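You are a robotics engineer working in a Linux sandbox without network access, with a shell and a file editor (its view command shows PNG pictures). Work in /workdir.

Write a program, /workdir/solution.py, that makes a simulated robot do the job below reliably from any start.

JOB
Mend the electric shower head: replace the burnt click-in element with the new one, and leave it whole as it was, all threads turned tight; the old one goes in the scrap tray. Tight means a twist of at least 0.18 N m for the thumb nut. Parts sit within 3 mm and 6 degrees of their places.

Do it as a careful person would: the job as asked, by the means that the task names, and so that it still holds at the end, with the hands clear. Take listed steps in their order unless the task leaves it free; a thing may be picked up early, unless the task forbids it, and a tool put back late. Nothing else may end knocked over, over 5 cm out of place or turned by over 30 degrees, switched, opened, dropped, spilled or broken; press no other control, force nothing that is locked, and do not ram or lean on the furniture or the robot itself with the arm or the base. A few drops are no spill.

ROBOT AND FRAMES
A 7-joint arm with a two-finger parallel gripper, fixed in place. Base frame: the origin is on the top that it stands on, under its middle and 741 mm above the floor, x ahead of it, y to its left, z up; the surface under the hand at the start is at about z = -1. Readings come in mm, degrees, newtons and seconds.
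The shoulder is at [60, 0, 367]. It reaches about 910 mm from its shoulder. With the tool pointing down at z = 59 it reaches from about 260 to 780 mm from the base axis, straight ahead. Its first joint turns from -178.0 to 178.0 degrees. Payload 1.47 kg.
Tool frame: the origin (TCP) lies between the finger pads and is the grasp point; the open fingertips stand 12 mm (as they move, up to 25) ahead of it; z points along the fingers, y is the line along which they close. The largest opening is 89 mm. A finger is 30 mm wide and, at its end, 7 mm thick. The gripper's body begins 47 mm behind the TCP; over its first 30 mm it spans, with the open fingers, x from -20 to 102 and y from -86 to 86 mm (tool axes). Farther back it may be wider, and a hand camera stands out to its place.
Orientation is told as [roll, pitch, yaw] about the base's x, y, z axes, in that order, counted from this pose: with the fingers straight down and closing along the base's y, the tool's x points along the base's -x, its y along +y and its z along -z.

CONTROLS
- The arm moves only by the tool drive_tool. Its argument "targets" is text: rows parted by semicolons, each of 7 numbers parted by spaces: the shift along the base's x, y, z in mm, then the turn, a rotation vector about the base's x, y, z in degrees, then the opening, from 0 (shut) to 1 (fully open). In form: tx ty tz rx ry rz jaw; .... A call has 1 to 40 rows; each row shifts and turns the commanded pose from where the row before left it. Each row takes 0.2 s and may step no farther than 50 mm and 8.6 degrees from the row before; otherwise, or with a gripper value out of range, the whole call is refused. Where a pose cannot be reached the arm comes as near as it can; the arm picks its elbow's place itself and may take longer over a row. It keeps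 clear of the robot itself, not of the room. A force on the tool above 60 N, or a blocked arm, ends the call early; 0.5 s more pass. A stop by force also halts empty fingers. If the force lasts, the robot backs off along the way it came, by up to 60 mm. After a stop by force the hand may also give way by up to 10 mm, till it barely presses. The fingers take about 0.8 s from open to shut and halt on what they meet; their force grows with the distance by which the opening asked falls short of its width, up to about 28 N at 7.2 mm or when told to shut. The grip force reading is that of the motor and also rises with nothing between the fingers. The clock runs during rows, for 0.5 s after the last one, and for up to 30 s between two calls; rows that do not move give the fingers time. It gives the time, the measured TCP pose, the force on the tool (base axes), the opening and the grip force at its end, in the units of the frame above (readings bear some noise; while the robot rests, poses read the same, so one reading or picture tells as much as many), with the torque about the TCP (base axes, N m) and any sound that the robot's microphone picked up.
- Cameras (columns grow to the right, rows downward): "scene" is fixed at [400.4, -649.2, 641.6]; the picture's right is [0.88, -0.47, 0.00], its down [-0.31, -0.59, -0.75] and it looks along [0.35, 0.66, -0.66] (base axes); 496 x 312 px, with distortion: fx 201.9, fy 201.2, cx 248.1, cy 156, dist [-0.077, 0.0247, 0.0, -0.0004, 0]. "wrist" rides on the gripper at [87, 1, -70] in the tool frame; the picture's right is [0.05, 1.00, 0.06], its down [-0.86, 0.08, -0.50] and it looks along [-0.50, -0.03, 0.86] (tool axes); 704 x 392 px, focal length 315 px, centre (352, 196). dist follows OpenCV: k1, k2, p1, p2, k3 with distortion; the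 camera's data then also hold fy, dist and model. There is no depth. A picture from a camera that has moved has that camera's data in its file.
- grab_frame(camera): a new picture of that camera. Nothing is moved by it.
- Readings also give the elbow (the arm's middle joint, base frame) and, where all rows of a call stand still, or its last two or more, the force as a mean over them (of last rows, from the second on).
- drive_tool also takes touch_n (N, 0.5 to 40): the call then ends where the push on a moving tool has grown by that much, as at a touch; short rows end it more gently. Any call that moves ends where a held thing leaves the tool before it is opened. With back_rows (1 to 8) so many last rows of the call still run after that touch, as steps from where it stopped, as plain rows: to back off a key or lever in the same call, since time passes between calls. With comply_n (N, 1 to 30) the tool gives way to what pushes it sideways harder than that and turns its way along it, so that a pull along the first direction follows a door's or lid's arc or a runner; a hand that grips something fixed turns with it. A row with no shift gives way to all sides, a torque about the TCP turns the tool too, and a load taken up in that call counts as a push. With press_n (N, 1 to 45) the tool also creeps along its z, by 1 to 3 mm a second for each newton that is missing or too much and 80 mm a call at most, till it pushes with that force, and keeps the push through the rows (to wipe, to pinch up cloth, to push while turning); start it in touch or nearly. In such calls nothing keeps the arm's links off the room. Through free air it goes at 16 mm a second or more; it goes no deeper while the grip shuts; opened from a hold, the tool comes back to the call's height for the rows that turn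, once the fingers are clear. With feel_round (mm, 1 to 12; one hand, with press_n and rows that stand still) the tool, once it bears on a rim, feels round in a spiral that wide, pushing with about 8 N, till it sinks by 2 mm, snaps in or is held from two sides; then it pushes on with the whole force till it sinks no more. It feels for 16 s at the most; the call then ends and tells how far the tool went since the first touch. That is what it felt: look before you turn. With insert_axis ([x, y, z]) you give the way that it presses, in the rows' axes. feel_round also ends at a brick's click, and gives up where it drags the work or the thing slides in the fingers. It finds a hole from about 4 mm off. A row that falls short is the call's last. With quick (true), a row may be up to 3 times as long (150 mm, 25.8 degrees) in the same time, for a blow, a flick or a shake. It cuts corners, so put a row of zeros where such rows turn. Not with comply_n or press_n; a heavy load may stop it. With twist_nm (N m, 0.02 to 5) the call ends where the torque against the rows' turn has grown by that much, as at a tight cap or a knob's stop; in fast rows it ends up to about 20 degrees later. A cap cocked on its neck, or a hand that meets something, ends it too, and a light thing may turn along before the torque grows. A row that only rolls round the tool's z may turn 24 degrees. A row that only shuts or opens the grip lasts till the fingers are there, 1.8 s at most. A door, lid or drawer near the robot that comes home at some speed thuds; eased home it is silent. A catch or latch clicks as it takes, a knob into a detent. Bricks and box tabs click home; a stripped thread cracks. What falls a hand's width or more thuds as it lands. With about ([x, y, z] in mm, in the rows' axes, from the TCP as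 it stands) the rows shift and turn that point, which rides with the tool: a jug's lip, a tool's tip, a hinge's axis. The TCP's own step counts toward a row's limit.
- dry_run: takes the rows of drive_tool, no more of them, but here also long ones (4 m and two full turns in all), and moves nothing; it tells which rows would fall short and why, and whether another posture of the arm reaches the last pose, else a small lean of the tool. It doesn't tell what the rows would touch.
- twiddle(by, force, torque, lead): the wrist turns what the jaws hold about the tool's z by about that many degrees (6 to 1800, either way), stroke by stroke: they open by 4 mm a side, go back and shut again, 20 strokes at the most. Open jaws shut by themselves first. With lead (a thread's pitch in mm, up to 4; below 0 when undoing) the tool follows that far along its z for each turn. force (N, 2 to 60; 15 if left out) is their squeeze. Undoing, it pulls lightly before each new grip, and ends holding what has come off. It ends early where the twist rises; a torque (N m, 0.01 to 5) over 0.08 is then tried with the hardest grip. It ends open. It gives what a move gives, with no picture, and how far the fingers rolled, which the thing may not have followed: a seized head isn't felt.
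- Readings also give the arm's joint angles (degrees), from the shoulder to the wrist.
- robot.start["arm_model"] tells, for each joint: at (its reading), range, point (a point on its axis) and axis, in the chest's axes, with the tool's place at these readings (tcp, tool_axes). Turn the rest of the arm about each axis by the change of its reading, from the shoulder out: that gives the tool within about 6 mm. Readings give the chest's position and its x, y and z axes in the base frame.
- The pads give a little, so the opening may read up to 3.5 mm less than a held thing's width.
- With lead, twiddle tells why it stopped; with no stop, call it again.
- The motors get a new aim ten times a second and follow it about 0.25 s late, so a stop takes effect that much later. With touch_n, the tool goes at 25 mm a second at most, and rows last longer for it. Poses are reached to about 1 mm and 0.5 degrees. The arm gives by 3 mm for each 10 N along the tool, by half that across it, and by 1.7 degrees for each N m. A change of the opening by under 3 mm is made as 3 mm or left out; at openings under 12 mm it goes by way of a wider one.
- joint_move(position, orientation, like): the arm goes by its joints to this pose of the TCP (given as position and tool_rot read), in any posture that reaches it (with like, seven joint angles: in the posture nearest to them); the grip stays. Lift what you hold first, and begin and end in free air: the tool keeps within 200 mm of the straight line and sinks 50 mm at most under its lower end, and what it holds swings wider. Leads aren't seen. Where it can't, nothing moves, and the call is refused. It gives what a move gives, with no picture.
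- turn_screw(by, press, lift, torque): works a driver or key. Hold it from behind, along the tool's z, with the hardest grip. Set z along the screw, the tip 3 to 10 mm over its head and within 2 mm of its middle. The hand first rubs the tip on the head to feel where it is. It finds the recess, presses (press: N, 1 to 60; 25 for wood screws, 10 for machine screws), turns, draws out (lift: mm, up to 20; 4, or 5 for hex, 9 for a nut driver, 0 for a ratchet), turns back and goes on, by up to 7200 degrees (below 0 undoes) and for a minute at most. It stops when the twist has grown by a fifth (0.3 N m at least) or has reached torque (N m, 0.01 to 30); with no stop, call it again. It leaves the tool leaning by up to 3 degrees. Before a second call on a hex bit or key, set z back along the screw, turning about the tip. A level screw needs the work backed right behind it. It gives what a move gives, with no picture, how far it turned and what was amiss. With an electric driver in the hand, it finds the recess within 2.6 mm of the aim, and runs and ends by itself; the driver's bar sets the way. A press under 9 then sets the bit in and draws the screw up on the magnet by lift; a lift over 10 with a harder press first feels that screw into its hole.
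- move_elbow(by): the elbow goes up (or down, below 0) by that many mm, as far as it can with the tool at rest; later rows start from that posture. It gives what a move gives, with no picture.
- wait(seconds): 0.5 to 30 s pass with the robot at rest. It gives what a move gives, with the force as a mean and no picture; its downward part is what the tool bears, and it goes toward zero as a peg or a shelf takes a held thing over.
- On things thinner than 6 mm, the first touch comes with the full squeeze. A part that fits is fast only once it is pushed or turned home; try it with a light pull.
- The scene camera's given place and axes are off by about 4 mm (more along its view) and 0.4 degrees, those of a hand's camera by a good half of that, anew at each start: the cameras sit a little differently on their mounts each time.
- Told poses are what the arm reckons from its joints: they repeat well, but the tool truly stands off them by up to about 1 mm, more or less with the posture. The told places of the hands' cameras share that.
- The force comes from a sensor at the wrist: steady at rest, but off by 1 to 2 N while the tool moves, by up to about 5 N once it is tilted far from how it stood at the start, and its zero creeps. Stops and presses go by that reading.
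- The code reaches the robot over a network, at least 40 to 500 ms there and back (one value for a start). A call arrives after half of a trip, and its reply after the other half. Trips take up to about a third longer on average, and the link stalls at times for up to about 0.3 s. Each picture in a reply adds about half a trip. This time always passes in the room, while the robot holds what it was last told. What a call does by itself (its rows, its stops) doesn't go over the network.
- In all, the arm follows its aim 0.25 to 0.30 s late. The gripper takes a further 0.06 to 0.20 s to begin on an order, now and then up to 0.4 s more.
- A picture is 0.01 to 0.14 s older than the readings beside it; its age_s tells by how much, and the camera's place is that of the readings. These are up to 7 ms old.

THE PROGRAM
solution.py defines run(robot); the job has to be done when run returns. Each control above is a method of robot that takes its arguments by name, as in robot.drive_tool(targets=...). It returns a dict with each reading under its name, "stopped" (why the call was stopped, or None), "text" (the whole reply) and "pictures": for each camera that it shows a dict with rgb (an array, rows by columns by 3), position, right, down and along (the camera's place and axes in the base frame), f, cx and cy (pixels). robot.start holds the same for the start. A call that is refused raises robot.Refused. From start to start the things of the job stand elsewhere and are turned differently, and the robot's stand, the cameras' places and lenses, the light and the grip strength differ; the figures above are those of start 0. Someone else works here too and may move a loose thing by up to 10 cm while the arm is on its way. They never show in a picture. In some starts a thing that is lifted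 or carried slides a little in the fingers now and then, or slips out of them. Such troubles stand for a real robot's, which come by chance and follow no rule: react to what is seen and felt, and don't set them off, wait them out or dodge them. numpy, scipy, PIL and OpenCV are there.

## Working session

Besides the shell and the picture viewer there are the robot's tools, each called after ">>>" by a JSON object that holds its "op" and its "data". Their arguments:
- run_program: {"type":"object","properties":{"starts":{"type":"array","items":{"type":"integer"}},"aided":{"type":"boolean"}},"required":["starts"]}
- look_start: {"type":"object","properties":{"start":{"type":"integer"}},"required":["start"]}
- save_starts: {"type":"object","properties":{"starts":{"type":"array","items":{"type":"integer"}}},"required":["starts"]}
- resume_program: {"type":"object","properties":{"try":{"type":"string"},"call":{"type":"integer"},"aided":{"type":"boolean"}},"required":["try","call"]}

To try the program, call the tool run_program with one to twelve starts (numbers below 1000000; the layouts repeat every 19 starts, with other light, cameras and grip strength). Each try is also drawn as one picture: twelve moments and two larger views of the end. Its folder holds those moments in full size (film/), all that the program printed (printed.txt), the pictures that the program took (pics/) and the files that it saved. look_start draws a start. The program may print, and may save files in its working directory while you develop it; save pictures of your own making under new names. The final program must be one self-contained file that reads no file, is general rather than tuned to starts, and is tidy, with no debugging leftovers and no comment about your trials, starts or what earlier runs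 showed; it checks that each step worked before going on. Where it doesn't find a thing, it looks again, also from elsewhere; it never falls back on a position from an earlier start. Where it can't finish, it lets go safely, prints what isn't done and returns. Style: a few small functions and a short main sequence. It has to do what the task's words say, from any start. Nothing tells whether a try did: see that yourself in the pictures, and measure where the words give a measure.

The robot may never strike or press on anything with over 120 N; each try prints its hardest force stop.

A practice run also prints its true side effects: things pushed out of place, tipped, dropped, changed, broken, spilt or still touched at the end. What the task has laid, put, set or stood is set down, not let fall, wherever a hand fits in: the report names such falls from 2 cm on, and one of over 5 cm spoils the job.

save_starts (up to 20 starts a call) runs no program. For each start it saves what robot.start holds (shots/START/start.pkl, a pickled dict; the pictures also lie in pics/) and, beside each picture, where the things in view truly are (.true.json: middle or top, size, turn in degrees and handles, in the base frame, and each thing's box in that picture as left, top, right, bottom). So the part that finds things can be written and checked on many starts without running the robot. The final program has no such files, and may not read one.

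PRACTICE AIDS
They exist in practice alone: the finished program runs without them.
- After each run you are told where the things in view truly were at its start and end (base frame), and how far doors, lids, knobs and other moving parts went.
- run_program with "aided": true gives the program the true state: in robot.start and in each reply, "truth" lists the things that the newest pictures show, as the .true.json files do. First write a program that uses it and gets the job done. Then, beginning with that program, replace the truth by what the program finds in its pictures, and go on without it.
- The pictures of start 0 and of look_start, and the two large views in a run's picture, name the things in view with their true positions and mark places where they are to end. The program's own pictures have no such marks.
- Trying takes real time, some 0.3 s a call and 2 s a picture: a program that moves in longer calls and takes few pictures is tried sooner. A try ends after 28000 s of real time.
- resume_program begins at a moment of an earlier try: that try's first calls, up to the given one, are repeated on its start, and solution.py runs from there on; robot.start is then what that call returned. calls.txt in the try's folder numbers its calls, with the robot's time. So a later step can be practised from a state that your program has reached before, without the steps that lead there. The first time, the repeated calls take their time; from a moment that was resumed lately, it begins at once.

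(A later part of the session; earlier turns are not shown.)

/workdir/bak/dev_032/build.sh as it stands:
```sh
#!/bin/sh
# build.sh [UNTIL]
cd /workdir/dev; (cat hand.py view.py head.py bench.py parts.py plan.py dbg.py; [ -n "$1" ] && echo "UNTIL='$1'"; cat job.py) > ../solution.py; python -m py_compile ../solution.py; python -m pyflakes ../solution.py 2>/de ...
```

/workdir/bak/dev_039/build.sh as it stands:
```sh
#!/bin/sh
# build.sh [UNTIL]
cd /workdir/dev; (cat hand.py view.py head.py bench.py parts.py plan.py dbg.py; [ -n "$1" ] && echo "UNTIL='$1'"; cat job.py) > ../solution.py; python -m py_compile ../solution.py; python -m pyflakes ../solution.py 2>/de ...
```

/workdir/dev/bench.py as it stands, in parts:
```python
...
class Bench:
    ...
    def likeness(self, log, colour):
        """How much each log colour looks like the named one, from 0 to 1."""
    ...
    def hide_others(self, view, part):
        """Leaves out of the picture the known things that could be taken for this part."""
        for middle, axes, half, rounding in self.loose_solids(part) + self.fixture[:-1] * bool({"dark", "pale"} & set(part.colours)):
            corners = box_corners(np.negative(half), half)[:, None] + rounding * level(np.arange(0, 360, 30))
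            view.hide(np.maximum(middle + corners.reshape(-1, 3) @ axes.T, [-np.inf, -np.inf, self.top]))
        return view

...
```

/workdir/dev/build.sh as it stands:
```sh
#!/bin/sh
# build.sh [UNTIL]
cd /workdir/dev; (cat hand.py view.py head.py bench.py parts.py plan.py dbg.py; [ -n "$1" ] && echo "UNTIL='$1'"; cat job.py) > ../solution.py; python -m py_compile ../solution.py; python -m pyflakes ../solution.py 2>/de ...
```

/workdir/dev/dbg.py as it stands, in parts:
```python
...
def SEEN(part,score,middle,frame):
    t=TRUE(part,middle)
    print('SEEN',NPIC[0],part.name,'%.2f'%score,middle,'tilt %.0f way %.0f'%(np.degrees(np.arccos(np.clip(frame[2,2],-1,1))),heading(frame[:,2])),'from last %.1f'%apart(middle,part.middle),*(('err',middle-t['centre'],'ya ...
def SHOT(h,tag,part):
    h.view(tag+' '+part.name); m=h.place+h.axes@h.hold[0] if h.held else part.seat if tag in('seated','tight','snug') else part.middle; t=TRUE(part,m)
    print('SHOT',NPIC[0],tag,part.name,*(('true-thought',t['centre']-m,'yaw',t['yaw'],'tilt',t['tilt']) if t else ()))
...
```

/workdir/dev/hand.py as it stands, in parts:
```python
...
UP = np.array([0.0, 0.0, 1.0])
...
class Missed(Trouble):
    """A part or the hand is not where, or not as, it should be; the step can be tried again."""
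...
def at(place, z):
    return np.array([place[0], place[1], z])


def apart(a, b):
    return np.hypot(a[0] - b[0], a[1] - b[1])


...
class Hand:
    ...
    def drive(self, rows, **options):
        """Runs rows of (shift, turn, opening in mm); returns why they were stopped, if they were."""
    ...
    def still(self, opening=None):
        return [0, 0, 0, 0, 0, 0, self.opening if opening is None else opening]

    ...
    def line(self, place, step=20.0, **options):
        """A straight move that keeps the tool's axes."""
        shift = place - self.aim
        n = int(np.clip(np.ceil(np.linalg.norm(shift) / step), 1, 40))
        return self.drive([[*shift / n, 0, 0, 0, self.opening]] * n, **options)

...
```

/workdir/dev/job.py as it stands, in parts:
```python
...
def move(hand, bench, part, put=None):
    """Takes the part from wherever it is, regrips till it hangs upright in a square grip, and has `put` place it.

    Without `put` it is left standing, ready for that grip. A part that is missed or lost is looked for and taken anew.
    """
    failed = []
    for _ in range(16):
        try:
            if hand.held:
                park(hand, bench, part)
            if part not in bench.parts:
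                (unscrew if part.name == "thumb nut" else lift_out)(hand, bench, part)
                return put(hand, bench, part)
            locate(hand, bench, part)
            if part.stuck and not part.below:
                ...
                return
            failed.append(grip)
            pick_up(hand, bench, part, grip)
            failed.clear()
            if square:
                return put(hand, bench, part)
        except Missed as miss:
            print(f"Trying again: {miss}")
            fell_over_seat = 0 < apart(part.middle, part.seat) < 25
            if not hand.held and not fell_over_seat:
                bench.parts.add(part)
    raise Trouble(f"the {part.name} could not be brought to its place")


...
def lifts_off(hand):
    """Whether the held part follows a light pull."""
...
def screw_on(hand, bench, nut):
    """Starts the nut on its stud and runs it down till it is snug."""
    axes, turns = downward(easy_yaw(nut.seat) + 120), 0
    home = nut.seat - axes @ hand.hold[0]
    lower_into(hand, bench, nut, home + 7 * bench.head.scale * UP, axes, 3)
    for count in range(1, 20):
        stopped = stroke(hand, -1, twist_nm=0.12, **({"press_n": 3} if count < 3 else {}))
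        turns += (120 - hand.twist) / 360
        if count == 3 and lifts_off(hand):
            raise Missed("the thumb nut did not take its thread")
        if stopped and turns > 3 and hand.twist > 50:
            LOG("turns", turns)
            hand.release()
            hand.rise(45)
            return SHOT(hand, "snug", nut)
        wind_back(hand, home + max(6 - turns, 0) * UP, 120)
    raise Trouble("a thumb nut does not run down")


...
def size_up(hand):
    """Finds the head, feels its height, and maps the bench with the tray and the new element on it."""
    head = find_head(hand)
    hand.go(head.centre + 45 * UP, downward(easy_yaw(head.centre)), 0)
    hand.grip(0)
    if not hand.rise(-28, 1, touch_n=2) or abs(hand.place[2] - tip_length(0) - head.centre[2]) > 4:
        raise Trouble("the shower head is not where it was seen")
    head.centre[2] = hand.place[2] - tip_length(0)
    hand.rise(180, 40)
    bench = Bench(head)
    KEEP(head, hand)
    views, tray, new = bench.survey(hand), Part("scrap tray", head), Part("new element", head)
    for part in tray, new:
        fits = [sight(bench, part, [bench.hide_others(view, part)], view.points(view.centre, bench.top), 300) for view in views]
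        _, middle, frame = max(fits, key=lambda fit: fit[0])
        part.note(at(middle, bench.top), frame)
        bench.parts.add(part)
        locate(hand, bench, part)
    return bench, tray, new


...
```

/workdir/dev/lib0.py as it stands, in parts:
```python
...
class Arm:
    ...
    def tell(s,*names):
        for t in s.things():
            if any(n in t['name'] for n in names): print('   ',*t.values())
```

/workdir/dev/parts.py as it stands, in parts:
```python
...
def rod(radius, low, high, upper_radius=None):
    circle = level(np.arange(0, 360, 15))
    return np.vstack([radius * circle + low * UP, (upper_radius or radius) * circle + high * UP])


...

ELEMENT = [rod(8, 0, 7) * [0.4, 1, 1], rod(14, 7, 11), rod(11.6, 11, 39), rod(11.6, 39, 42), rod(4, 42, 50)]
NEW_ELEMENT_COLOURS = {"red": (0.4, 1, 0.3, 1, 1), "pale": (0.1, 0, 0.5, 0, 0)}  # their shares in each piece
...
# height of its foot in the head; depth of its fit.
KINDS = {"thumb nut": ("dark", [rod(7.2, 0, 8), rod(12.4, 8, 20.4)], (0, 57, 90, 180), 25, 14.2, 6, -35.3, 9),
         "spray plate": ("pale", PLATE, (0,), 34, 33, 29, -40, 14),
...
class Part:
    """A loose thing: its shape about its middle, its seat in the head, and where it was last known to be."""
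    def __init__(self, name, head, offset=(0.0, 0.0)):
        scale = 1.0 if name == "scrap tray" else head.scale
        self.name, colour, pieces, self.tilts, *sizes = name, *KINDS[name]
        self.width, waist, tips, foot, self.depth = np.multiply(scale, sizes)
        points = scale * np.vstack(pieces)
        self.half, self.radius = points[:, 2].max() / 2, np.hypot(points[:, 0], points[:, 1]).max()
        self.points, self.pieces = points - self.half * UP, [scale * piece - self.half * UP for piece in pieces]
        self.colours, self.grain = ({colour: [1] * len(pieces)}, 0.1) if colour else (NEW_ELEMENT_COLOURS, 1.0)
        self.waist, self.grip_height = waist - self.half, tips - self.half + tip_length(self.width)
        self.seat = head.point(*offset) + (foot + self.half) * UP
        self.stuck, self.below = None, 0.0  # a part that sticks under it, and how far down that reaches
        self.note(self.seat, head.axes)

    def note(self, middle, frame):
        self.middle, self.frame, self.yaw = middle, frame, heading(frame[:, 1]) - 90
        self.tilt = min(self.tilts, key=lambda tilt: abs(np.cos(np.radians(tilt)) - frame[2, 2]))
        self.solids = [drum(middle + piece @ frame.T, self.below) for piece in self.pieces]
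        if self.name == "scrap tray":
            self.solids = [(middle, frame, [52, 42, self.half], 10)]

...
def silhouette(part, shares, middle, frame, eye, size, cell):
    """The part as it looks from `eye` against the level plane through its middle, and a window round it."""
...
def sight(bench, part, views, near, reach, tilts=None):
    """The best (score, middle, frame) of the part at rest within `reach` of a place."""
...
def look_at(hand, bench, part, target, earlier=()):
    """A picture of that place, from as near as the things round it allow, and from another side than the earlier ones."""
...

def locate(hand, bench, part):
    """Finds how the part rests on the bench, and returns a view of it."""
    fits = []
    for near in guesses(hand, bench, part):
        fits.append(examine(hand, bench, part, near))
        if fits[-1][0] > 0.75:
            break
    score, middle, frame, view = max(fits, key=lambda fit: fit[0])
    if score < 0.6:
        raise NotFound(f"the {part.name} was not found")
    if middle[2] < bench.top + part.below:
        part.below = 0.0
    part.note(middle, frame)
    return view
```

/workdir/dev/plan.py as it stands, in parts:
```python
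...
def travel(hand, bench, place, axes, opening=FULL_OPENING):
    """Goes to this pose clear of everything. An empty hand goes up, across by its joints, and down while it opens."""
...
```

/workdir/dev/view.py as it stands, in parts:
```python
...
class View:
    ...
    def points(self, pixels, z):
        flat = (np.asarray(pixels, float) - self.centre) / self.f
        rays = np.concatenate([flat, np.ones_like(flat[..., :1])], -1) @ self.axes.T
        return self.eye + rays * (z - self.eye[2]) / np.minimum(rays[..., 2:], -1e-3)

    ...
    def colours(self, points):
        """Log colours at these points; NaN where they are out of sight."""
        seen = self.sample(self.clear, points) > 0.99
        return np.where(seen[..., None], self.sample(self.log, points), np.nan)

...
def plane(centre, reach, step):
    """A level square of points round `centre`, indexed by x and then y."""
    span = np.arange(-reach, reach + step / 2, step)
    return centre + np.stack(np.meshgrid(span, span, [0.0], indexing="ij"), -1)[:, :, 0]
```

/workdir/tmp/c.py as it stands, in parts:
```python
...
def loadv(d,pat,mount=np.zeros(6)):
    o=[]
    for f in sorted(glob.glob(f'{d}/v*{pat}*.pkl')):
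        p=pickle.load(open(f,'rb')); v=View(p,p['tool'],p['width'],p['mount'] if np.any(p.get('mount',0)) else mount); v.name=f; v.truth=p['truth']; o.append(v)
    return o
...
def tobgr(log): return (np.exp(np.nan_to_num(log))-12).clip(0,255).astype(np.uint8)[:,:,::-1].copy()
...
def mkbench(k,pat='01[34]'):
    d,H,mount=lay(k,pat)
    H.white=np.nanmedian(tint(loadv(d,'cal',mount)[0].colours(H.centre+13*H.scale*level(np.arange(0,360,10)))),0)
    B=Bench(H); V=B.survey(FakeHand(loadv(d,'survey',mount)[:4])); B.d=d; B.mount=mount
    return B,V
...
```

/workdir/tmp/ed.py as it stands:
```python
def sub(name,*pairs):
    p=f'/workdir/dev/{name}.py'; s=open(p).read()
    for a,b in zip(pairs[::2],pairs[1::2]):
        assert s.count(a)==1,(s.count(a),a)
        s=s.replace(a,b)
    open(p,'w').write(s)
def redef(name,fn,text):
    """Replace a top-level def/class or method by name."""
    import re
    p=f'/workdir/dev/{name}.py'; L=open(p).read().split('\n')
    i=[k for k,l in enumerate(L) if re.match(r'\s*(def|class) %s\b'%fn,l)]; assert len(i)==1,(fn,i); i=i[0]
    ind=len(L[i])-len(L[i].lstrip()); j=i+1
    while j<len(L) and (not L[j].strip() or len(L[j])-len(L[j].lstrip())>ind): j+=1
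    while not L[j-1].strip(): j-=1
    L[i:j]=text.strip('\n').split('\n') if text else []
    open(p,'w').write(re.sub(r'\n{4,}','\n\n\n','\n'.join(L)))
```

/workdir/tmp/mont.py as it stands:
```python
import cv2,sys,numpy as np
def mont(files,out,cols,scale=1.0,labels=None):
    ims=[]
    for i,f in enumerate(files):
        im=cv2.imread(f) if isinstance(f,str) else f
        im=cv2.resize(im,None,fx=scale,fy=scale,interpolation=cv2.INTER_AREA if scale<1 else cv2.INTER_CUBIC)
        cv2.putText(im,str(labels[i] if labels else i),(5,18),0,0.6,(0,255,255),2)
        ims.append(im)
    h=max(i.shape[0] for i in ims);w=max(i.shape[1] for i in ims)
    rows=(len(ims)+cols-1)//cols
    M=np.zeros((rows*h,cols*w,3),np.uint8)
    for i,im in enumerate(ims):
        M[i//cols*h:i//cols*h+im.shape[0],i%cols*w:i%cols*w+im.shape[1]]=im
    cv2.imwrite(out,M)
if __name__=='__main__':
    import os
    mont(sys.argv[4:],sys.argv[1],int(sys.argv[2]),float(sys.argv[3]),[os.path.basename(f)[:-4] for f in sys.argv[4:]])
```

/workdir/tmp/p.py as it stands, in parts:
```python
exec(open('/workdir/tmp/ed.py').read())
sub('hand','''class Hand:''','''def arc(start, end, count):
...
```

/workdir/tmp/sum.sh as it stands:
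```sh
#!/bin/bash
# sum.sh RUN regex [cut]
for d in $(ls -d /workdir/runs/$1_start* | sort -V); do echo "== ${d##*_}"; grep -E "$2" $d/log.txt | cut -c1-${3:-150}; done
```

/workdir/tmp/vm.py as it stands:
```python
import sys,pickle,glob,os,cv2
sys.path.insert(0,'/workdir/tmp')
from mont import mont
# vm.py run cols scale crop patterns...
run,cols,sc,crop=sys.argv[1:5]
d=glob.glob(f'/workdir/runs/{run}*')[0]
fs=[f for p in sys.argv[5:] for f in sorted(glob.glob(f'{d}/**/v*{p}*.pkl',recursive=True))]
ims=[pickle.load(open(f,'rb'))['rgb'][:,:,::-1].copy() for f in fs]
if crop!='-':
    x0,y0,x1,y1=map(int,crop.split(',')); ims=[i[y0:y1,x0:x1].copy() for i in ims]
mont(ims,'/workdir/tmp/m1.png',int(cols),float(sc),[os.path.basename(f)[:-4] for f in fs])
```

```bash
cd /workdir && python - <<'E'
exec(open('/workdir/tmp/ed.py').read())
sub('parts','[rod(7.2, 0, 8), rod(12.4, 8, 20.4)], (0, 57, 90, 180), 25, 14.2, 6,','NUT, (0, 57, 90, 180), 25, 12.8, 6,',
 'ELEMENT = [rod(8','NUT = [rod(7.7, 0, 6.2), np.vstack([rod(12.5, 6.2, 18.8), 20.3 * UP])]\nELEMENT = [rod(8',
 'self.colours, self.grain = ({colour: [1] * len(pieces)}, 0.1) if colour else (NEW_ELEMENT_COLOURS, 1.0)',
 'self.colours, self.grain = {colour: [1] * len(pieces)} if colour else NEW_ELEMENT_COLOURS, max(self.radius / 45, 1)')
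E
cat > tmp/t38.py <<'E'
exec(open('/workdir/tmp/c.py').read())
LOG=lambda *a:None
ims=[];lab=[]
for tag in sys.argv[1:]:
    r,k,n=tag.split('_'); B,V=mkbench(int(k),r); vs=loadv(B.d,'%03d_'%int(n))+loadv(B.d,'%03d_'%(int(n)+1))
    P=Part('thumb nut',B.head); b=vs[1]
    t=min([t for t in b.truth if 'thumb' in t['name'] and 'centre' in t],key=lambda t:apart(t['centre'],b.points(b.centre,B.top))); tc=np.array(t['centre'],float)
    for v in vs: B.hide_others(v,P)
    fs={tl:sight(B,P,vs,tc,14,[tl]) for tl in P.tilts}; print(tag,t['tilt'],tc[2]-B.top,{x:(round(float(f[0]),3),(f[1]-tc).round(1).tolist()) for x,f in fs.items()})
    _,m,f=fs[min(P.tilts,key=lambda x:abs(x-t['tilt']))]
    for v in vs:
        g=plane(m,35,.5); col=v.colours(g); like=B.likeness(col,'dark'); sh,w=silhouette(P,[1,1],m,f,v.eye,70,.5)
        ims.append(np.vstack([tobgr(col+.4),(np.dstack([0*sh,np.nan_to_num(like),sh])*255).astype(np.uint8)])); lab.append(tag)
mont(ims,'/workdir/tmp/m1.png',10,1.0,lab)
E
python tmp/t38.py 036_14_77 035_5_93 039_35_80 036_14_82 034_0_104
```

```text
036_14_77 0 10.465719136776997 {0: (0.988, [1.2, -0.5, 0.6]), 57: (0.979, [-0.5, 0.0, 3.3]), 90: (0.982, [0.0, 0.0, 3.2]), 180: (0.989, [-1.8, 0.5, 0.6])}
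035_5_93 0 11.570595908202577 {0: (0.991, [0.0, 1.8, -1.4]), 57: (0.99, [-0.8, 2.0, 1.1]), 90: (0.98, [0.5, 1.8, 1.0]), 180: (0.925, [0.0, 3.2, -1.4])}
039_35_80 57 12.469217441018486 {0: (0.956, [0.0, 1.2, -1.4]), 57: (0.969, [0.8, 2.0, 1.4]), 90: (0.96, [1.8, 2.0, 1.2]), 180: (0.969, [-0.8, 0.0, -1.4])}
036_14_82 57 12.465719136776997 {0: (0.944, [0.0, 0.5, -1.4]), 57: (0.963, [0.5, 0.8, 1.3]), 90: (0.96, [0.8, -0.8, 1.2]), 180: (0.95, [-1.2, -0.5, -1.4])}
034_0_104 82 12.758290207644222 {0: (0.116, [3.5, 15.8, -2.5]), 57: (0.228, [4.2, 17.8, -0.0]), 90: (0.211, [4.8, 17.8, -0.2]), 180: (0.123, [2.0, 11.8, -2.5])}
```

View /workdir/tmp/m1.png

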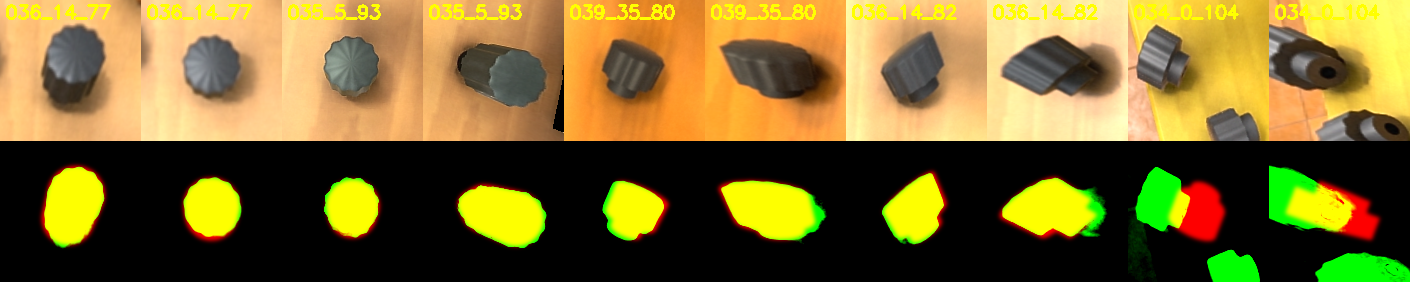

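```bash
cd /workdir && python - <<'E'
exec(open('/workdir/tmp/ed.py').read())
redef('parts','examine','''
def examine(hand, bench, part, near, doubt):
    """(score, middle, frame, view) of the part near this place. If it is not as it was left, it takes two views to tell."""
    view = look_at(hand, bench, part, near)
    score, middle, frame = sight(bench, part, [view], near, 8, [part.tilt])
    if doubt or score < part.good_score or np.linalg.norm(middle - part.middle) > 3:
        score, middle, frame = sight(bench, part, [view], near, 130)
        LOG("rough", score, middle)
        if score > 0.45:
            view = view if apart(middle, near) < 25 else look_at(hand, bench, part, middle)
            score, middle, frame = sight(bench, part, [view, look_at(hand, bench, part, middle, [view])], middle, 14)
    SEEN(part, score, middle, frame)
    return score, middle, frame, view
''')
sub('parts','def locate(hand, bench, part):','def locate(hand, bench, part, doubt=False):',
 'examine(hand, bench, part, near))\n        if fits[-1][0] > 0.75:','examine(hand, bench, part, near, doubt))\n        if fits[-1][0] > part.good_score:',
 '''        self.colours, self.grain = {colour: [1] * len(pieces)} if colour else NEW_ELEMENT_COLOURS, max(self.radius / 45, 1)
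''','''        self.colours, self.good_score = ({colour: [1] * len(pieces)}, 0.87) if colour else (NEW_ELEMENT_COLOURS, 0.77)
        self.grain = max(self.radius / 45, 1)
''')
redef('job','lower_into','''
def lower_into(hand, bench, part, place, axes, depth, slack=3.2):
    """Brings the held part to bear at `place`, giving way sideways for the last `depth` mm and feeling round if it sits up."""
    travel(hand, bench, place + (depth + 18) * UP, axes)
    SHOT(hand, "over", part)
    hand.line(place + (depth + 3) * UP, 3, touch_n=4)
    hand.line(place - 6 * UP, 2, touch_n=4, comply_n=1.5)
    if hand.place[2] > place[2] + slack:
        hand.drive([hand.still()] * 2, press_n=8, feel_round=4)
    LOG("seated", part.name, hand.place[2] - place[2])
    if not (-2 if part.below else -4) < hand.place[2] - place[2] < 3.2:
        hand.line(at(hand.aim, place[2] + depth + 18), 5)
        raise Missed(f"the {part.name} does not sit right")
''')
sub('job','home + 7 * bench.head.scale * UP, axes, 3)','home + 7.5 * UP, axes, 4, slack=0)',
 'if count == 3 and lifts_off(hand):','if count == 1 and lifts_off(hand):',
 '''    failed = []
    for _ in range(16):''','''    failed, doubt = [], False
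    for _ in range(16):''',
 '''            locate(hand, bench, part)
            if part.stuck''','''            locate(hand, bench, part, doubt)
            if part.stuck''',
 '''            fell_over_seat = 0 < apart(part.middle, part.seat) < 25''','''            doubt, fell_over_seat = True, 0 < apart(part.middle, part.seat) < 25''',
 '''        _, middle, frame = max(fits, key=lambda fit: fit[0])
        part.note(at(middle, bench.top), frame)
        bench.parts.add(part)
        locate(hand, bench, part)''','''        part.note(*max(fits, key=lambda fit: fit[0])[1:])
        bench.parts.add(part)
        locate(hand, bench, part, doubt=True)''')
E
dev/build.sh; ls runs/039_start23/film | head -20
```

```text
1391 ../solution.py
00_0s.png
01_36s.png
02_91s.png
03_133s.png
04_194s.png
05_273s.png
06_384s.png
07_528s.png
08_727s.png
09_850s.png
10_993s.png
11_1111s.png
```

```bash
cd /workdir; grep -c "doubt" solution.py; grep -n "slack" solution.py; ls runs/039_start23 | grep -v "^v" ; ls runs/039_start23 | grep -i "tray\|burnt"; python tmp/vm.py 039_start23 3 0.6 - look_scrap parked_burnt
```

```text
8
1190:    lower_into(hand, bench, nut, home + 7.5 * UP, axes, 4, slack=0)
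1250:def lower_into(hand, bench, part, place, axes, depth, slack=3.2):
1256:    if hand.place[2] > place[2] + slack:
calls.txt
film
film.png
head.pkl
log.txt
pics
printed.txt
solution.py
v013_look_scrap_tray.pkl
v014_look_scrap_tray.pkl
v037_look_scrap_tray.pkl
v038_parked_burnt_element.pkl
v039_look_scrap_tray.pkl
```

View /workdir/runs/039_start23/film.png

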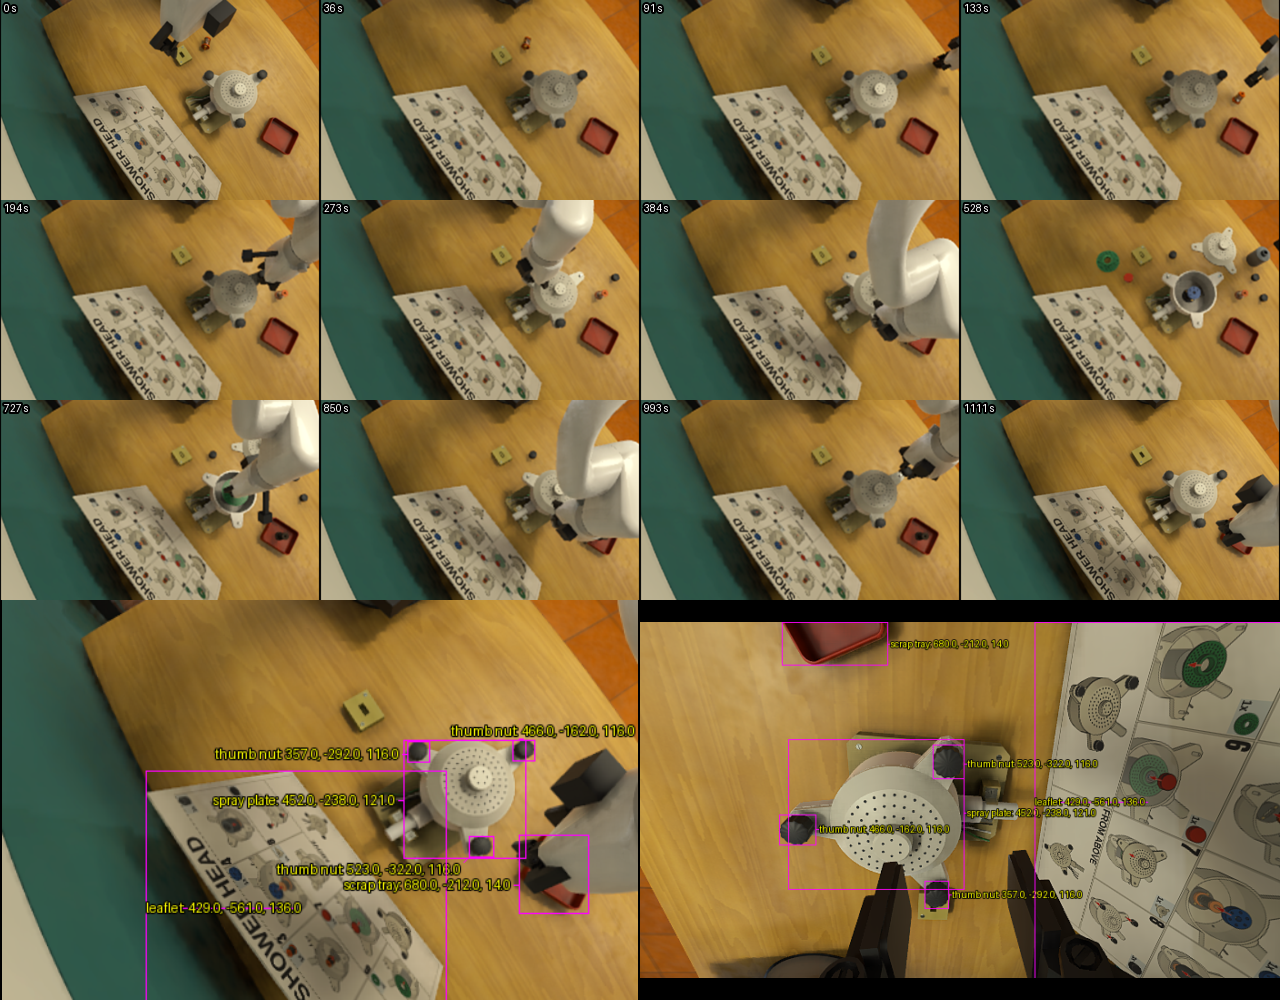

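>>> {"op": "run_program", "data": {"starts": [32,33,37,100,101,102,103,104,105,106,107,108], "aided": true}}

```text
start 32: the program ran to its end; ended at 1058 s after 545 calls; force stops 0; side effects: none; picture: runs/040_start32/film.png
truly, at the start (base frame, mm): spray plate middle [515.0, 354.0, 113.0], turned 13.0 degrees; new element middle [764.0, 406.0, 10.0], turned 57.0 degrees; thumb nut middle [532.0, 284.0, 108.0], turned 129.0 degrees; thumb nut middle [577.0, 437.0, 109.0], turned 127.0 degrees; thumb nut middle [421.0, 400.0, 108.0], turned 13.0 degrees; scrap tray top [321.0, 287.0, 1.0], turned 111.0 degrees
truly, at the end (base frame, mm): spray plate middle [515.0, 354.0, 113.0], turned 13.0 degrees; thumb nut middle [532.0, 284.0, 108.0], turned 2.0 degrees; thumb nut middle [577.0, 437.0, 108.0], turned 147.0 degrees; thumb nut middle [421.0, 400.0, 108.0], turned 158.0 degrees; burnt click-in element middle [322.0, 287.0, 26.0], turned 21.0 degrees; scrap tray top [321.0, 287.0, 1.0], turned 111.0 degrees; leaflet middle [338.0, 622.0, 133.0], turned 10.0 degrees; scrap tray middle [321.0, 287.0, 11.0], turned 111.0 degrees

start 33: the program ran to its end; ended at 1283 s after 569 calls; force stops 0; side effects: none; picture: runs/040_start33/film.png
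truly, at the start (base frame, mm): spray plate middle [458.0, 122.0, 120.0], turned -4.0 degrees; new element middle [366.0, 21.0, 14.0], turned 14.0 degrees; thumb nut middle [453.0, 46.0, 117.0], turned -112.0 degrees; thumb nut middle [546.0, 186.0, 116.0], turned 105.0 degrees; thumb nut middle [378.0, 197.0, 115.0], turned -4.0 degrees; scrap tray top [300.0, 189.0, 3.0], turned 104.0 degrees; leaflet middle [427.0, 413.0, 139.0], turned 2.0 degrees; scrap tray middle [300.0, 189.0, 14.0], turned 104.0 degrees
truly, at the end (base frame, mm): spray plate middle [457.0, 122.0, 120.0], turned -3.0 degrees; thumb nut middle [453.0, 46.0, 115.0], turned 149.0 degrees; thumb nut middle [546.0, 186.0, 115.0], turned 19.0 degrees; thumb nut middle [378.0, 197.0, 115.0], turned 45.0 degrees; burnt click-in element middle [301.0, 190.0, 30.0], turned 35.0 degrees; scrap tray top [300.0, 189.0, 3.0], turned 104.0 degrees; leaflet middle [427.0, 413.0, 139.0], turned 2.0 degrees; scrap tray middle [300.0, 189.0, 14.0], turned 104.0 degrees

start 37: the program ran to its end; ended at 2004 s after 956 calls; force stops 0; side effects: none; picture: runs/040_start37/film.png
truly, at the start (base frame, mm): spray plate middle [476.0, 121.0, 114.0], turned 10.0 degrees; new element middle [578.0, 245.0, 10.0], turned -178.0 degrees; thumb nut middle [488.0, 48.0, 111.0], turned 94.0 degrees; thumb nut middle [544.0, 200.0, 109.0], turned -179.0 degrees; thumb nut middle [385.0, 173.0, 109.0], turned -101.0 degrees; scrap tray top [267.0, 200.0, 1.0], turned 30.0 degrees; scrap tray middle [267.0, 200.0, 11.0], turned 30.0 degrees
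truly, at the end (base frame, mm): spray plate middle [476.0, 121.0, 114.0], turned 9.0 degrees; thumb nut middle [488.0, 48.0, 109.0], turned -137.0 degrees; thumb nut middle [544.0, 200.0, 109.0], turned 67.0 degrees; thumb nut middle [385.0, 173.0, 109.0], turned 147.0 degrees; burnt click-in element middle [266.0, 200.0, 27.0], turned 27.0 degrees; scrap tray top [267.0, 200.0, 1.0], turned 30.0 degrees; scrap tray middle [267.0, 200.0, 11.0], turned 30.0 degrees; leaflet middle [416.0, 474.0, 138.0], turned 11.0 degrees

start 100: the program ran to its end; ended at 1286 s after 620 calls; force stops 0; side effects: none; picture: runs/040_start100/film.png
truly, at the start (base frame, mm): spray plate middle [518.0, -40.0, 104.0], turned -11.0 degrees; new element middle [661.0, -49.0, 4.0], turned 66.0 degrees; thumb nut middle [504.0, -109.0, 100.0], turned -17.0 degrees; thumb nut middle [606.0, 8.0, 99.0], turned -11.0 degrees; thumb nut middle [454.0, 37.0, 100.0], turned -127.0 degrees; scrap tray top [308.0, 33.0, -5.0], turned 27.0 degrees; scrap tray middle [308.0, 33.0, 6.0], turned 27.0 degrees
truly, at the end (base frame, mm): spray plate middle [518.0, -40.0, 104.0], turned -11.0 degrees; thumb nut middle [504.0, -109.0, 99.0], turned 155.0 degrees; thumb nut middle [606.0, 8.0, 99.0], turned 36.0 degrees; thumb nut middle [454.0, 37.0, 99.0], turned 32.0 degrees; burnt click-in element middle [309.0, 34.0, 20.0], turned -2.0 degrees; scrap tray top [308.0, 33.0, -5.0], turned 27.0 degrees; leaflet middle [531.0, 269.0, 115.0], turned -7.0 degrees; scrap tray middle [308.0, 33.0, 6.0], turned 27.0 degrees

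start 101: the program ran to its end; ended at 1386 s after 617 calls; force stops 0; side effects: none; picture: runs/040_start101/film.png
truly, at the start (base frame, mm): spray plate middle [469.0, -106.0, 114.0], turned -30.0 degrees; new element middle [622.0, -231.0, 10.0], turned -15.0 degrees; thumb nut middle [432.0, -170.0, 110.0], turned 30.0 degrees; thumb nut middle [574.0, -88.0, 110.0], turned -48.0 degrees; thumb nut middle [432.0, -7.0, 109.0], turned -30.0 degrees; scrap tray top [352.0, 72.0, 0.0], turned -130.0 degrees; leaflet middle [631.0, 134.0, 133.0], turned -31.0 degrees; scrap tray middle [352.0, 72.0, 11.0], turned -130.0 degrees
truly, at the end (base frame, mm): spray plate middle [470.0, -106.0, 114.0], turned -30.0 degrees; thumb nut middle [432.0, -170.0, 109.0], turned 164.0 degrees; thumb nut middle [574.0, -88.0, 109.0], turned 79.0 degrees; thumb nut middle [432.0, -7.0, 109.0], turned -29.0 degrees; burnt click-in element middle [353.0, 71.0, 27.0], turned -15.0 degrees; scrap tray top [352.0, 72.0, 0.0], turned -130.0 degrees; scrap tray middle [352.0, 72.0, 11.0], turned -130.0 degrees; leaflet middle [631.0, 134.0, 133.0], turned -31.0 degrees

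start 102: the program ran to its end; ended at 1179 s after 576 calls; force stops 0; side effects: none; picture: runs/040_start102/film.png
truly, at the start (base frame, mm): spray plate middle [594.0, 172.0, 118.0], turned 0.0 degrees; new element middle [811.0, 333.0, 11.0], turned -37.0 degrees; thumb nut middle [593.0, 96.0, 114.0], turned -120.0 degrees; thumb nut middle [678.0, 241.0, 113.0], turned -132.0 degrees; thumb nut middle [510.0, 242.0, 114.0], turned -15.0 degrees; scrap tray top [369.0, 166.0, 1.0], turned -158.0 degrees; scrap tray middle [369.0, 166.0, 11.0], turned -158.0 degrees
truly, at the end (base frame, mm): spray plate middle [594.0, 172.0, 118.0], turned -1.0 degrees; thumb nut middle [593.0, 96.0, 113.0], turned -149.0 degrees; thumb nut middle [678.0, 241.0, 113.0], turned 97.0 degrees; thumb nut middle [510.0, 242.0, 113.0], turned -145.0 degrees; burnt click-in element middle [370.0, 166.0, 28.0], turned 16.0 degrees; scrap tray top [369.0, 166.0, 1.0], turned -158.0 degrees; leaflet middle [504.0, 488.0, 140.0], turned -2.0 degrees; scrap tray middle [369.0, 166.0, 11.0], turned -158.0 degrees

start 103: the program ran to its end; ended at 1490 s after 690 calls; force stops 0; side effects: none; picture: runs/040_start103/film.png
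truly, at the start (base frame, mm): spray plate middle [432.0, -79.0, 116.0], turned -35.0 degrees; new element middle [491.0, -162.0, 7.0], turned 36.0 degrees; thumb nut middle [388.0, -144.0, 112.0], turned 14.0 degrees; thumb nut middle [544.0, -70.0, 112.0], turned 7.0 degrees; thumb nut middle [402.0, 28.0, 112.0], turned -162.0 degrees; scrap tray top [245.0, 37.0, -3.0], turned 151.0 degrees; leaflet middle [596.0, 175.0, 130.0], turned -47.0 degrees; scrap tray middle [245.0, 37.0, 8.0], turned 151.0 degrees
truly, at the end (base frame, mm): spray plate middle [433.0, -79.0, 116.0], turned -35.0 degrees; thumb nut middle [388.0, -144.0, 111.0], turned 8.0 degrees; thumb nut middle [544.0, -70.0, 111.0], turned -26.0 degrees; thumb nut middle [402.0, 28.0, 111.0], turned 74.0 degrees; burnt click-in element middle [267.0, 25.0, 25.0], turned 24.0 degrees; scrap tray top [246.0, 37.0, -3.0], turned 151.0 degrees; leaflet middle [596.0, 175.0, 130.0], turned -47.0 degrees; scrap tray middle [246.0, 37.0, 8.0], turned 151.0 degrees

start 104: the program ran to its end; ended at 1212 s after 567 calls; force stops 0; side effects: none; picture: runs/040_start104/film.png
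truly, at the start (base frame, mm): spray plate middle [523.0, 69.0, 110.0], turned -12.0 degrees; new element middle [712.0, 184.0, 11.0], turned 53.0 degrees; thumb nut middle [509.0, 1.0, 106.0], turned 26.0 degrees; thumb nut middle [610.0, 116.0, 106.0], turned -63.0 degrees; thumb nut middle [460.0, 146.0, 105.0], turned -12.0 degrees; scrap tray top [345.0, 117.0, 2.0], turned -2.0 degrees; leaflet middle [570.0, 385.0, 139.0], turned -9.0 degrees; scrap tray middle [345.0, 117.0, 13.0], turned -2.0 degrees
truly, at the end (base frame, mm): spray plate middle [523.0, 69.0, 110.0], turned -12.0 degrees; thumb nut middle [509.0, 1.0, 105.0], turned 79.0 degrees; thumb nut middle [610.0, 116.0, 105.0], turned 9.0 degrees; thumb nut middle [460.0, 146.0, 105.0], turned -174.0 degrees; burnt click-in element middle [346.0, 117.0, 27.0], turned 30.0 degrees; scrap tray top [345.0, 117.0, 2.0], turned -2.0 degrees; scrap tray middle [345.0, 117.0, 13.0], turned -2.0 degrees; leaflet middle [570.0, 385.0, 139.0], turned -9.0 degrees

start 105: the program ran to its end; ended at 1312 s after 655 calls; force stops 0; side effects: none; picture: runs/040_start105/film.png
truly, at the start (base frame, mm): spray plate middle [575.0, 106.0, 119.0], turned -5.0 degrees; new element middle [860.0, 127.0, 14.0], turned -135.0 degrees; thumb nut middle [569.0, 31.0, 114.0], turned -5.0 degrees; thumb nut middle [663.0, 168.0, 114.0], turned -5.0 degrees; thumb nut middle [498.0, 181.0, 116.0], turned -93.0 degrees; scrap tray top [385.0, 214.0, 4.0], turned 51.0 degrees; scrap tray middle [385.0, 214.0, 15.0], turned 51.0 degrees
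truly, at the end (base frame, mm): spray plate middle [575.0, 106.0, 119.0], turned -5.0 degrees; thumb nut middle [569.0, 31.0, 114.0], turned 160.0 degrees; thumb nut middle [663.0, 168.0, 114.0], turned -173.0 degrees; thumb nut middle [498.0, 181.0, 114.0], turned 76.0 degrees; burnt click-in element middle [386.0, 217.0, 31.0], turned 15.0 degrees; scrap tray top [385.0, 215.0, 4.0], turned 51.0 degrees; scrap tray middle [385.0, 215.0, 15.0], turned 51.0 degrees; leaflet middle [701.0, 419.0, 123.0], turned 0.0 degrees

start 106: the program ran to its end; ended at 1131 s after 523 calls; force stops 0; side effects: none; picture: runs/040_start106/film.png
truly, at the start (base frame, mm): spray plate middle [433.0, 69.0, 111.0], turned -15.0 degrees; new element middle [467.0, -40.0, 11.0], turned 148.0 degrees; thumb nut middle [415.0, 1.0, 106.0], turned -15.0 degrees; thumb nut middle [523.0, 111.0, 106.0], turned -15.0 degrees; thumb nut middle [374.0, 150.0, 107.0], turned -153.0 degrees; scrap tray top [202.0, 208.0, 2.0], turned -1.0 degrees; scrap tray middle [202.0, 208.0, 13.0], turned -1.0 degrees
truly, at the end (base frame, mm): spray plate middle [432.0, 68.0, 111.0], turned -15.0 degrees; thumb nut middle [415.0, 1.0, 106.0], turned 84.0 degrees; thumb nut middle [523.0, 111.0, 106.0], turned 60.0 degrees; thumb nut middle [374.0, 150.0, 106.0], turned -178.0 degrees; burnt click-in element middle [203.0, 210.0, 27.0], turned -15.0 degrees; scrap tray top [202.0, 208.0, 2.0], turned -1.0 degrees; scrap tray middle [202.0, 208.0, 13.0], turned -1.0 degrees; leaflet middle [436.0, 424.0, 140.0], turned -18.0 degrees

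start 107: the program ran to its end; ended at 2320 s after 1085 calls; force stops 0; side effects: none; picture: runs/040_start107/film.png
truly, at the start (base frame, mm): spray plate middle [402.0, 224.0, 104.0], turned 5.0 degrees; new element middle [353.0, 93.0, 4.0], turned -169.0 degrees; thumb nut middle [408.0, 153.0, 100.0], turned -168.0 degrees; thumb nut middle [474.0, 294.0, 99.0], turned 5.0 degrees; thumb nut middle [319.0, 280.0, 100.0], turned 131.0 degrees; scrap tray top [199.0, 218.0, -5.0], turned -176.0 degrees; leaflet middle [370.0, 584.0, 122.0], turned 4.0 degrees; scrap tray middle [199.0, 218.0, 5.0], turned -176.0 degrees
truly, at the end (base frame, mm): spray plate middle [402.0, 223.0, 104.0], turned 5.0 degrees; thumb nut middle [408.0, 153.0, 99.0], turned 14.0 degrees; thumb nut middle [474.0, 294.0, 99.0], turned -172.0 degrees; thumb nut middle [319.0, 280.0, 99.0], turned 75.0 degrees; burnt click-in element middle [199.0, 219.0, 20.0], turned -31.0 degrees; scrap tray top [199.0, 218.0, -5.0], turned -176.0 degrees; scrap tray middle [199.0, 218.0, 5.0], turned -176.0 degrees; leaflet middle [370.0, 584.0, 122.0], turned 4.0 degrees

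start 108: the program ran to its end; ended at 1092 s after 527 calls; force stops 0; side effects: none; picture: runs/040_start108/film.png
truly, at the start (base frame, mm): spray plate middle [515.0, 354.0, 113.0], turned 13.0 degrees; new element middle [765.0, 408.0, 10.0], turned 57.0 degrees; thumb nut middle [532.0, 284.0, 108.0], turned 129.0 degrees; thumb nut middle [421.0, 400.0, 108.0], turned 13.0 degrees; scrap tray top [321.0, 287.0, 1.0], turned 111.0 degrees; scrap tray middle [321.0, 287.0, 11.0], turned 111.0 degrees; leaflet middle [338.0, 623.0, 133.0], turned 10.0 degrees
truly, at the end (base frame, mm): spray plate middle [514.0, 355.0, 113.0], turned 13.0 degrees; thumb nut middle [532.0, 284.0, 108.0], turned 12.0 degrees; thumb nut middle [577.0, 437.0, 108.0], turned 125.0 degrees; thumb nut middle [421.0, 400.0, 108.0], turned 112.0 degrees; burnt click-in element middle [323.0, 288.0, 26.0], turned 15.0 degrees; scrap tray top [321.0, 287.0, 1.0], turned 111.0 degrees; leaflet middle [338.0, 623.0, 133.0], turned 10.0 degrees; scrap tray middle [321.0, 287.0, 11.0], turned 111.0 degrees
```

```bash
cd /workdir && cp -r dev bak/dev_040; tmp/sum.sh 040 "Trying|Stopped|mended|REFUSED|^wide|thud|crack" 70 | sed -E 's/^  m t ([0-9.]+).*/THUD \1/; s/^wide (.*) [0-9.]+ \[.*/wide \1/' | uniq -c; for d in runs/040_start*; do echo -n "${d#runs/040_} snap:$(grep -c snap $d/log.txt) "; grep -E "^(felt|turns)" $d/log.txt | awk '{printf "%s ",$2}'; grep "^seated" $d/log.txt | awk '{printf "%s=%s ",substr($2,1,3),$NF}'; echo; done
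```

```text
      1 == start32
      1 Trying again: the thumb nut does not sit right
      1 The shower head is mended.
      1 == start33
      1 Trying again: the part slipped out of the fingers
      1 The shower head is mended.
      1 == start37
     10 wide scrap tray
     20 wide new element
      1 THUD 926.5
      1 Trying again: the part slipped out of the fingers
     20 wide scrap tray
     10 wide new element
      1 Trying again: the part slipped out of the fingers
      1 The shower head is mended.
      1 == start100
      1 Trying again: the strainer does not sit right
      6 wide chamber
      1 The shower head is mended.
      1 == start101
      1 Trying again: the part slipped out of the fingers
      1 THUD 788.5
      1 Trying again: the part slipped out of the fingers
      1 The shower head is mended.
      1 == start102
      1 The shower head is mended.
      1 == start103
     10 wide scrap tray
      1 THUD 804.4
      1 Trying again: the part slipped out of the fingers
      1 The shower head is mended.
      1 == start104
      1 The shower head is mended.
      1 == start105
     10 wide scrap tray
      1 The shower head is mended.
      1 == start106
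      1 The shower head is mended.
      1 == start107
     30 wide new element
      1 Trying again: the part slipped out of the fingers
     30 wide new element
      1 THUD 1360.8
      1 Trying again: the part slipped out of the fingers
      1 wide thumb nut
      1 REFUSED
     10 wide scrap tray
     10 wide new element
      1 The shower head is mended.
      1 == start108
      1 The shower head is mended.
start100 snap:1 5.81 5.84 5.82 0.36 0.35 0.37 spa=0.27 str=-4.97 cha=0.63 str=-0.16 res=0.52 spr=-0.27 thu=-1.81 thu=-1.91 thu=-1.6 
start101 snap:1 5.32 5.26 5.25 0.39 0.35 0.33 spa=0.9 cha=1.31 str=0.31 res=1.26 spr=0.16 thu=-0.2 thu=0.2 thu=-1.3 
start102 snap:1 5.68 5.71 5.7 0.33 0.33 0.32 spa=1.1 cha=1.91 str=1.37 res=2.12 spr=0.78 thu=-0.95 thu=-0.45 thu=-1.55 
start103 snap:1 6.97 7.02 7.03 0.36 0.34 0.36 spa=1.28 cha=1.67 str=0.71 res=1.49 spr=0.89 thu=0.04 thu=1.04 thu=0.94 
start104 snap:1 6.75 6.77 6.78 0.4 0.35 0.35 spa=0.53 str=1.06 res=0.95 spr=0.14 thu=-1.03 thu=-1.03 thu=-0.83 
start105 snap:1 6.83 6.88 6.84 0.33 0.32 0.36 spa=0.74 cha=1.07 str=0.1 res=1.17 spr=-0.18 thu=-0.48 thu=-1.78 thu=-0.18 
start106 snap:1 5.04 5.05 5.04 0.36 0.46 0.41 spa=0.21 str=0.54 res=0.79 spr=0.28 thu=-2.0 thu=-2.2 thu=-2.5 
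start107 snap:1 5.46 5.47 5.46 0.32 0.32 0.34 spa=0.25 str=0.91 res=0.75 spr=-0.03 thu=-3.48 thu=-2.68 thu=-2.38 
start108 snap:1 4.99 4.96 4.95 0.39 0.38 0.41 spa=1.11 str=1.25 res=1.57 spr=0.92 thu=-1.51 thu=-1.41 thu=-1.32 
start32 snap:1 4.94 4.96 4.99 0.34 0.34 0.32 spa=0.93 str=1.05 res=0.99 spr=0.36 thu=-4.74 thu=-2.13 thu=-1.83 thu=-2.73 
start33 snap:1 5.19 5.2 5.25 0.33 0.5 0.35 spa=1.13 cha=1.61 str=0.4 res=1.46 spr=0.41 thu=-1.41 thu=-1.21 thu=-0.12 
start37 snap:1 6.96 7.13 6.98 0.35 0.4 0.36 spa=0.46 cha=1.34 str=-0.08 res=0.78 spr=0.17 thu=-0.98 thu=0.02 thu=-0.08 
```

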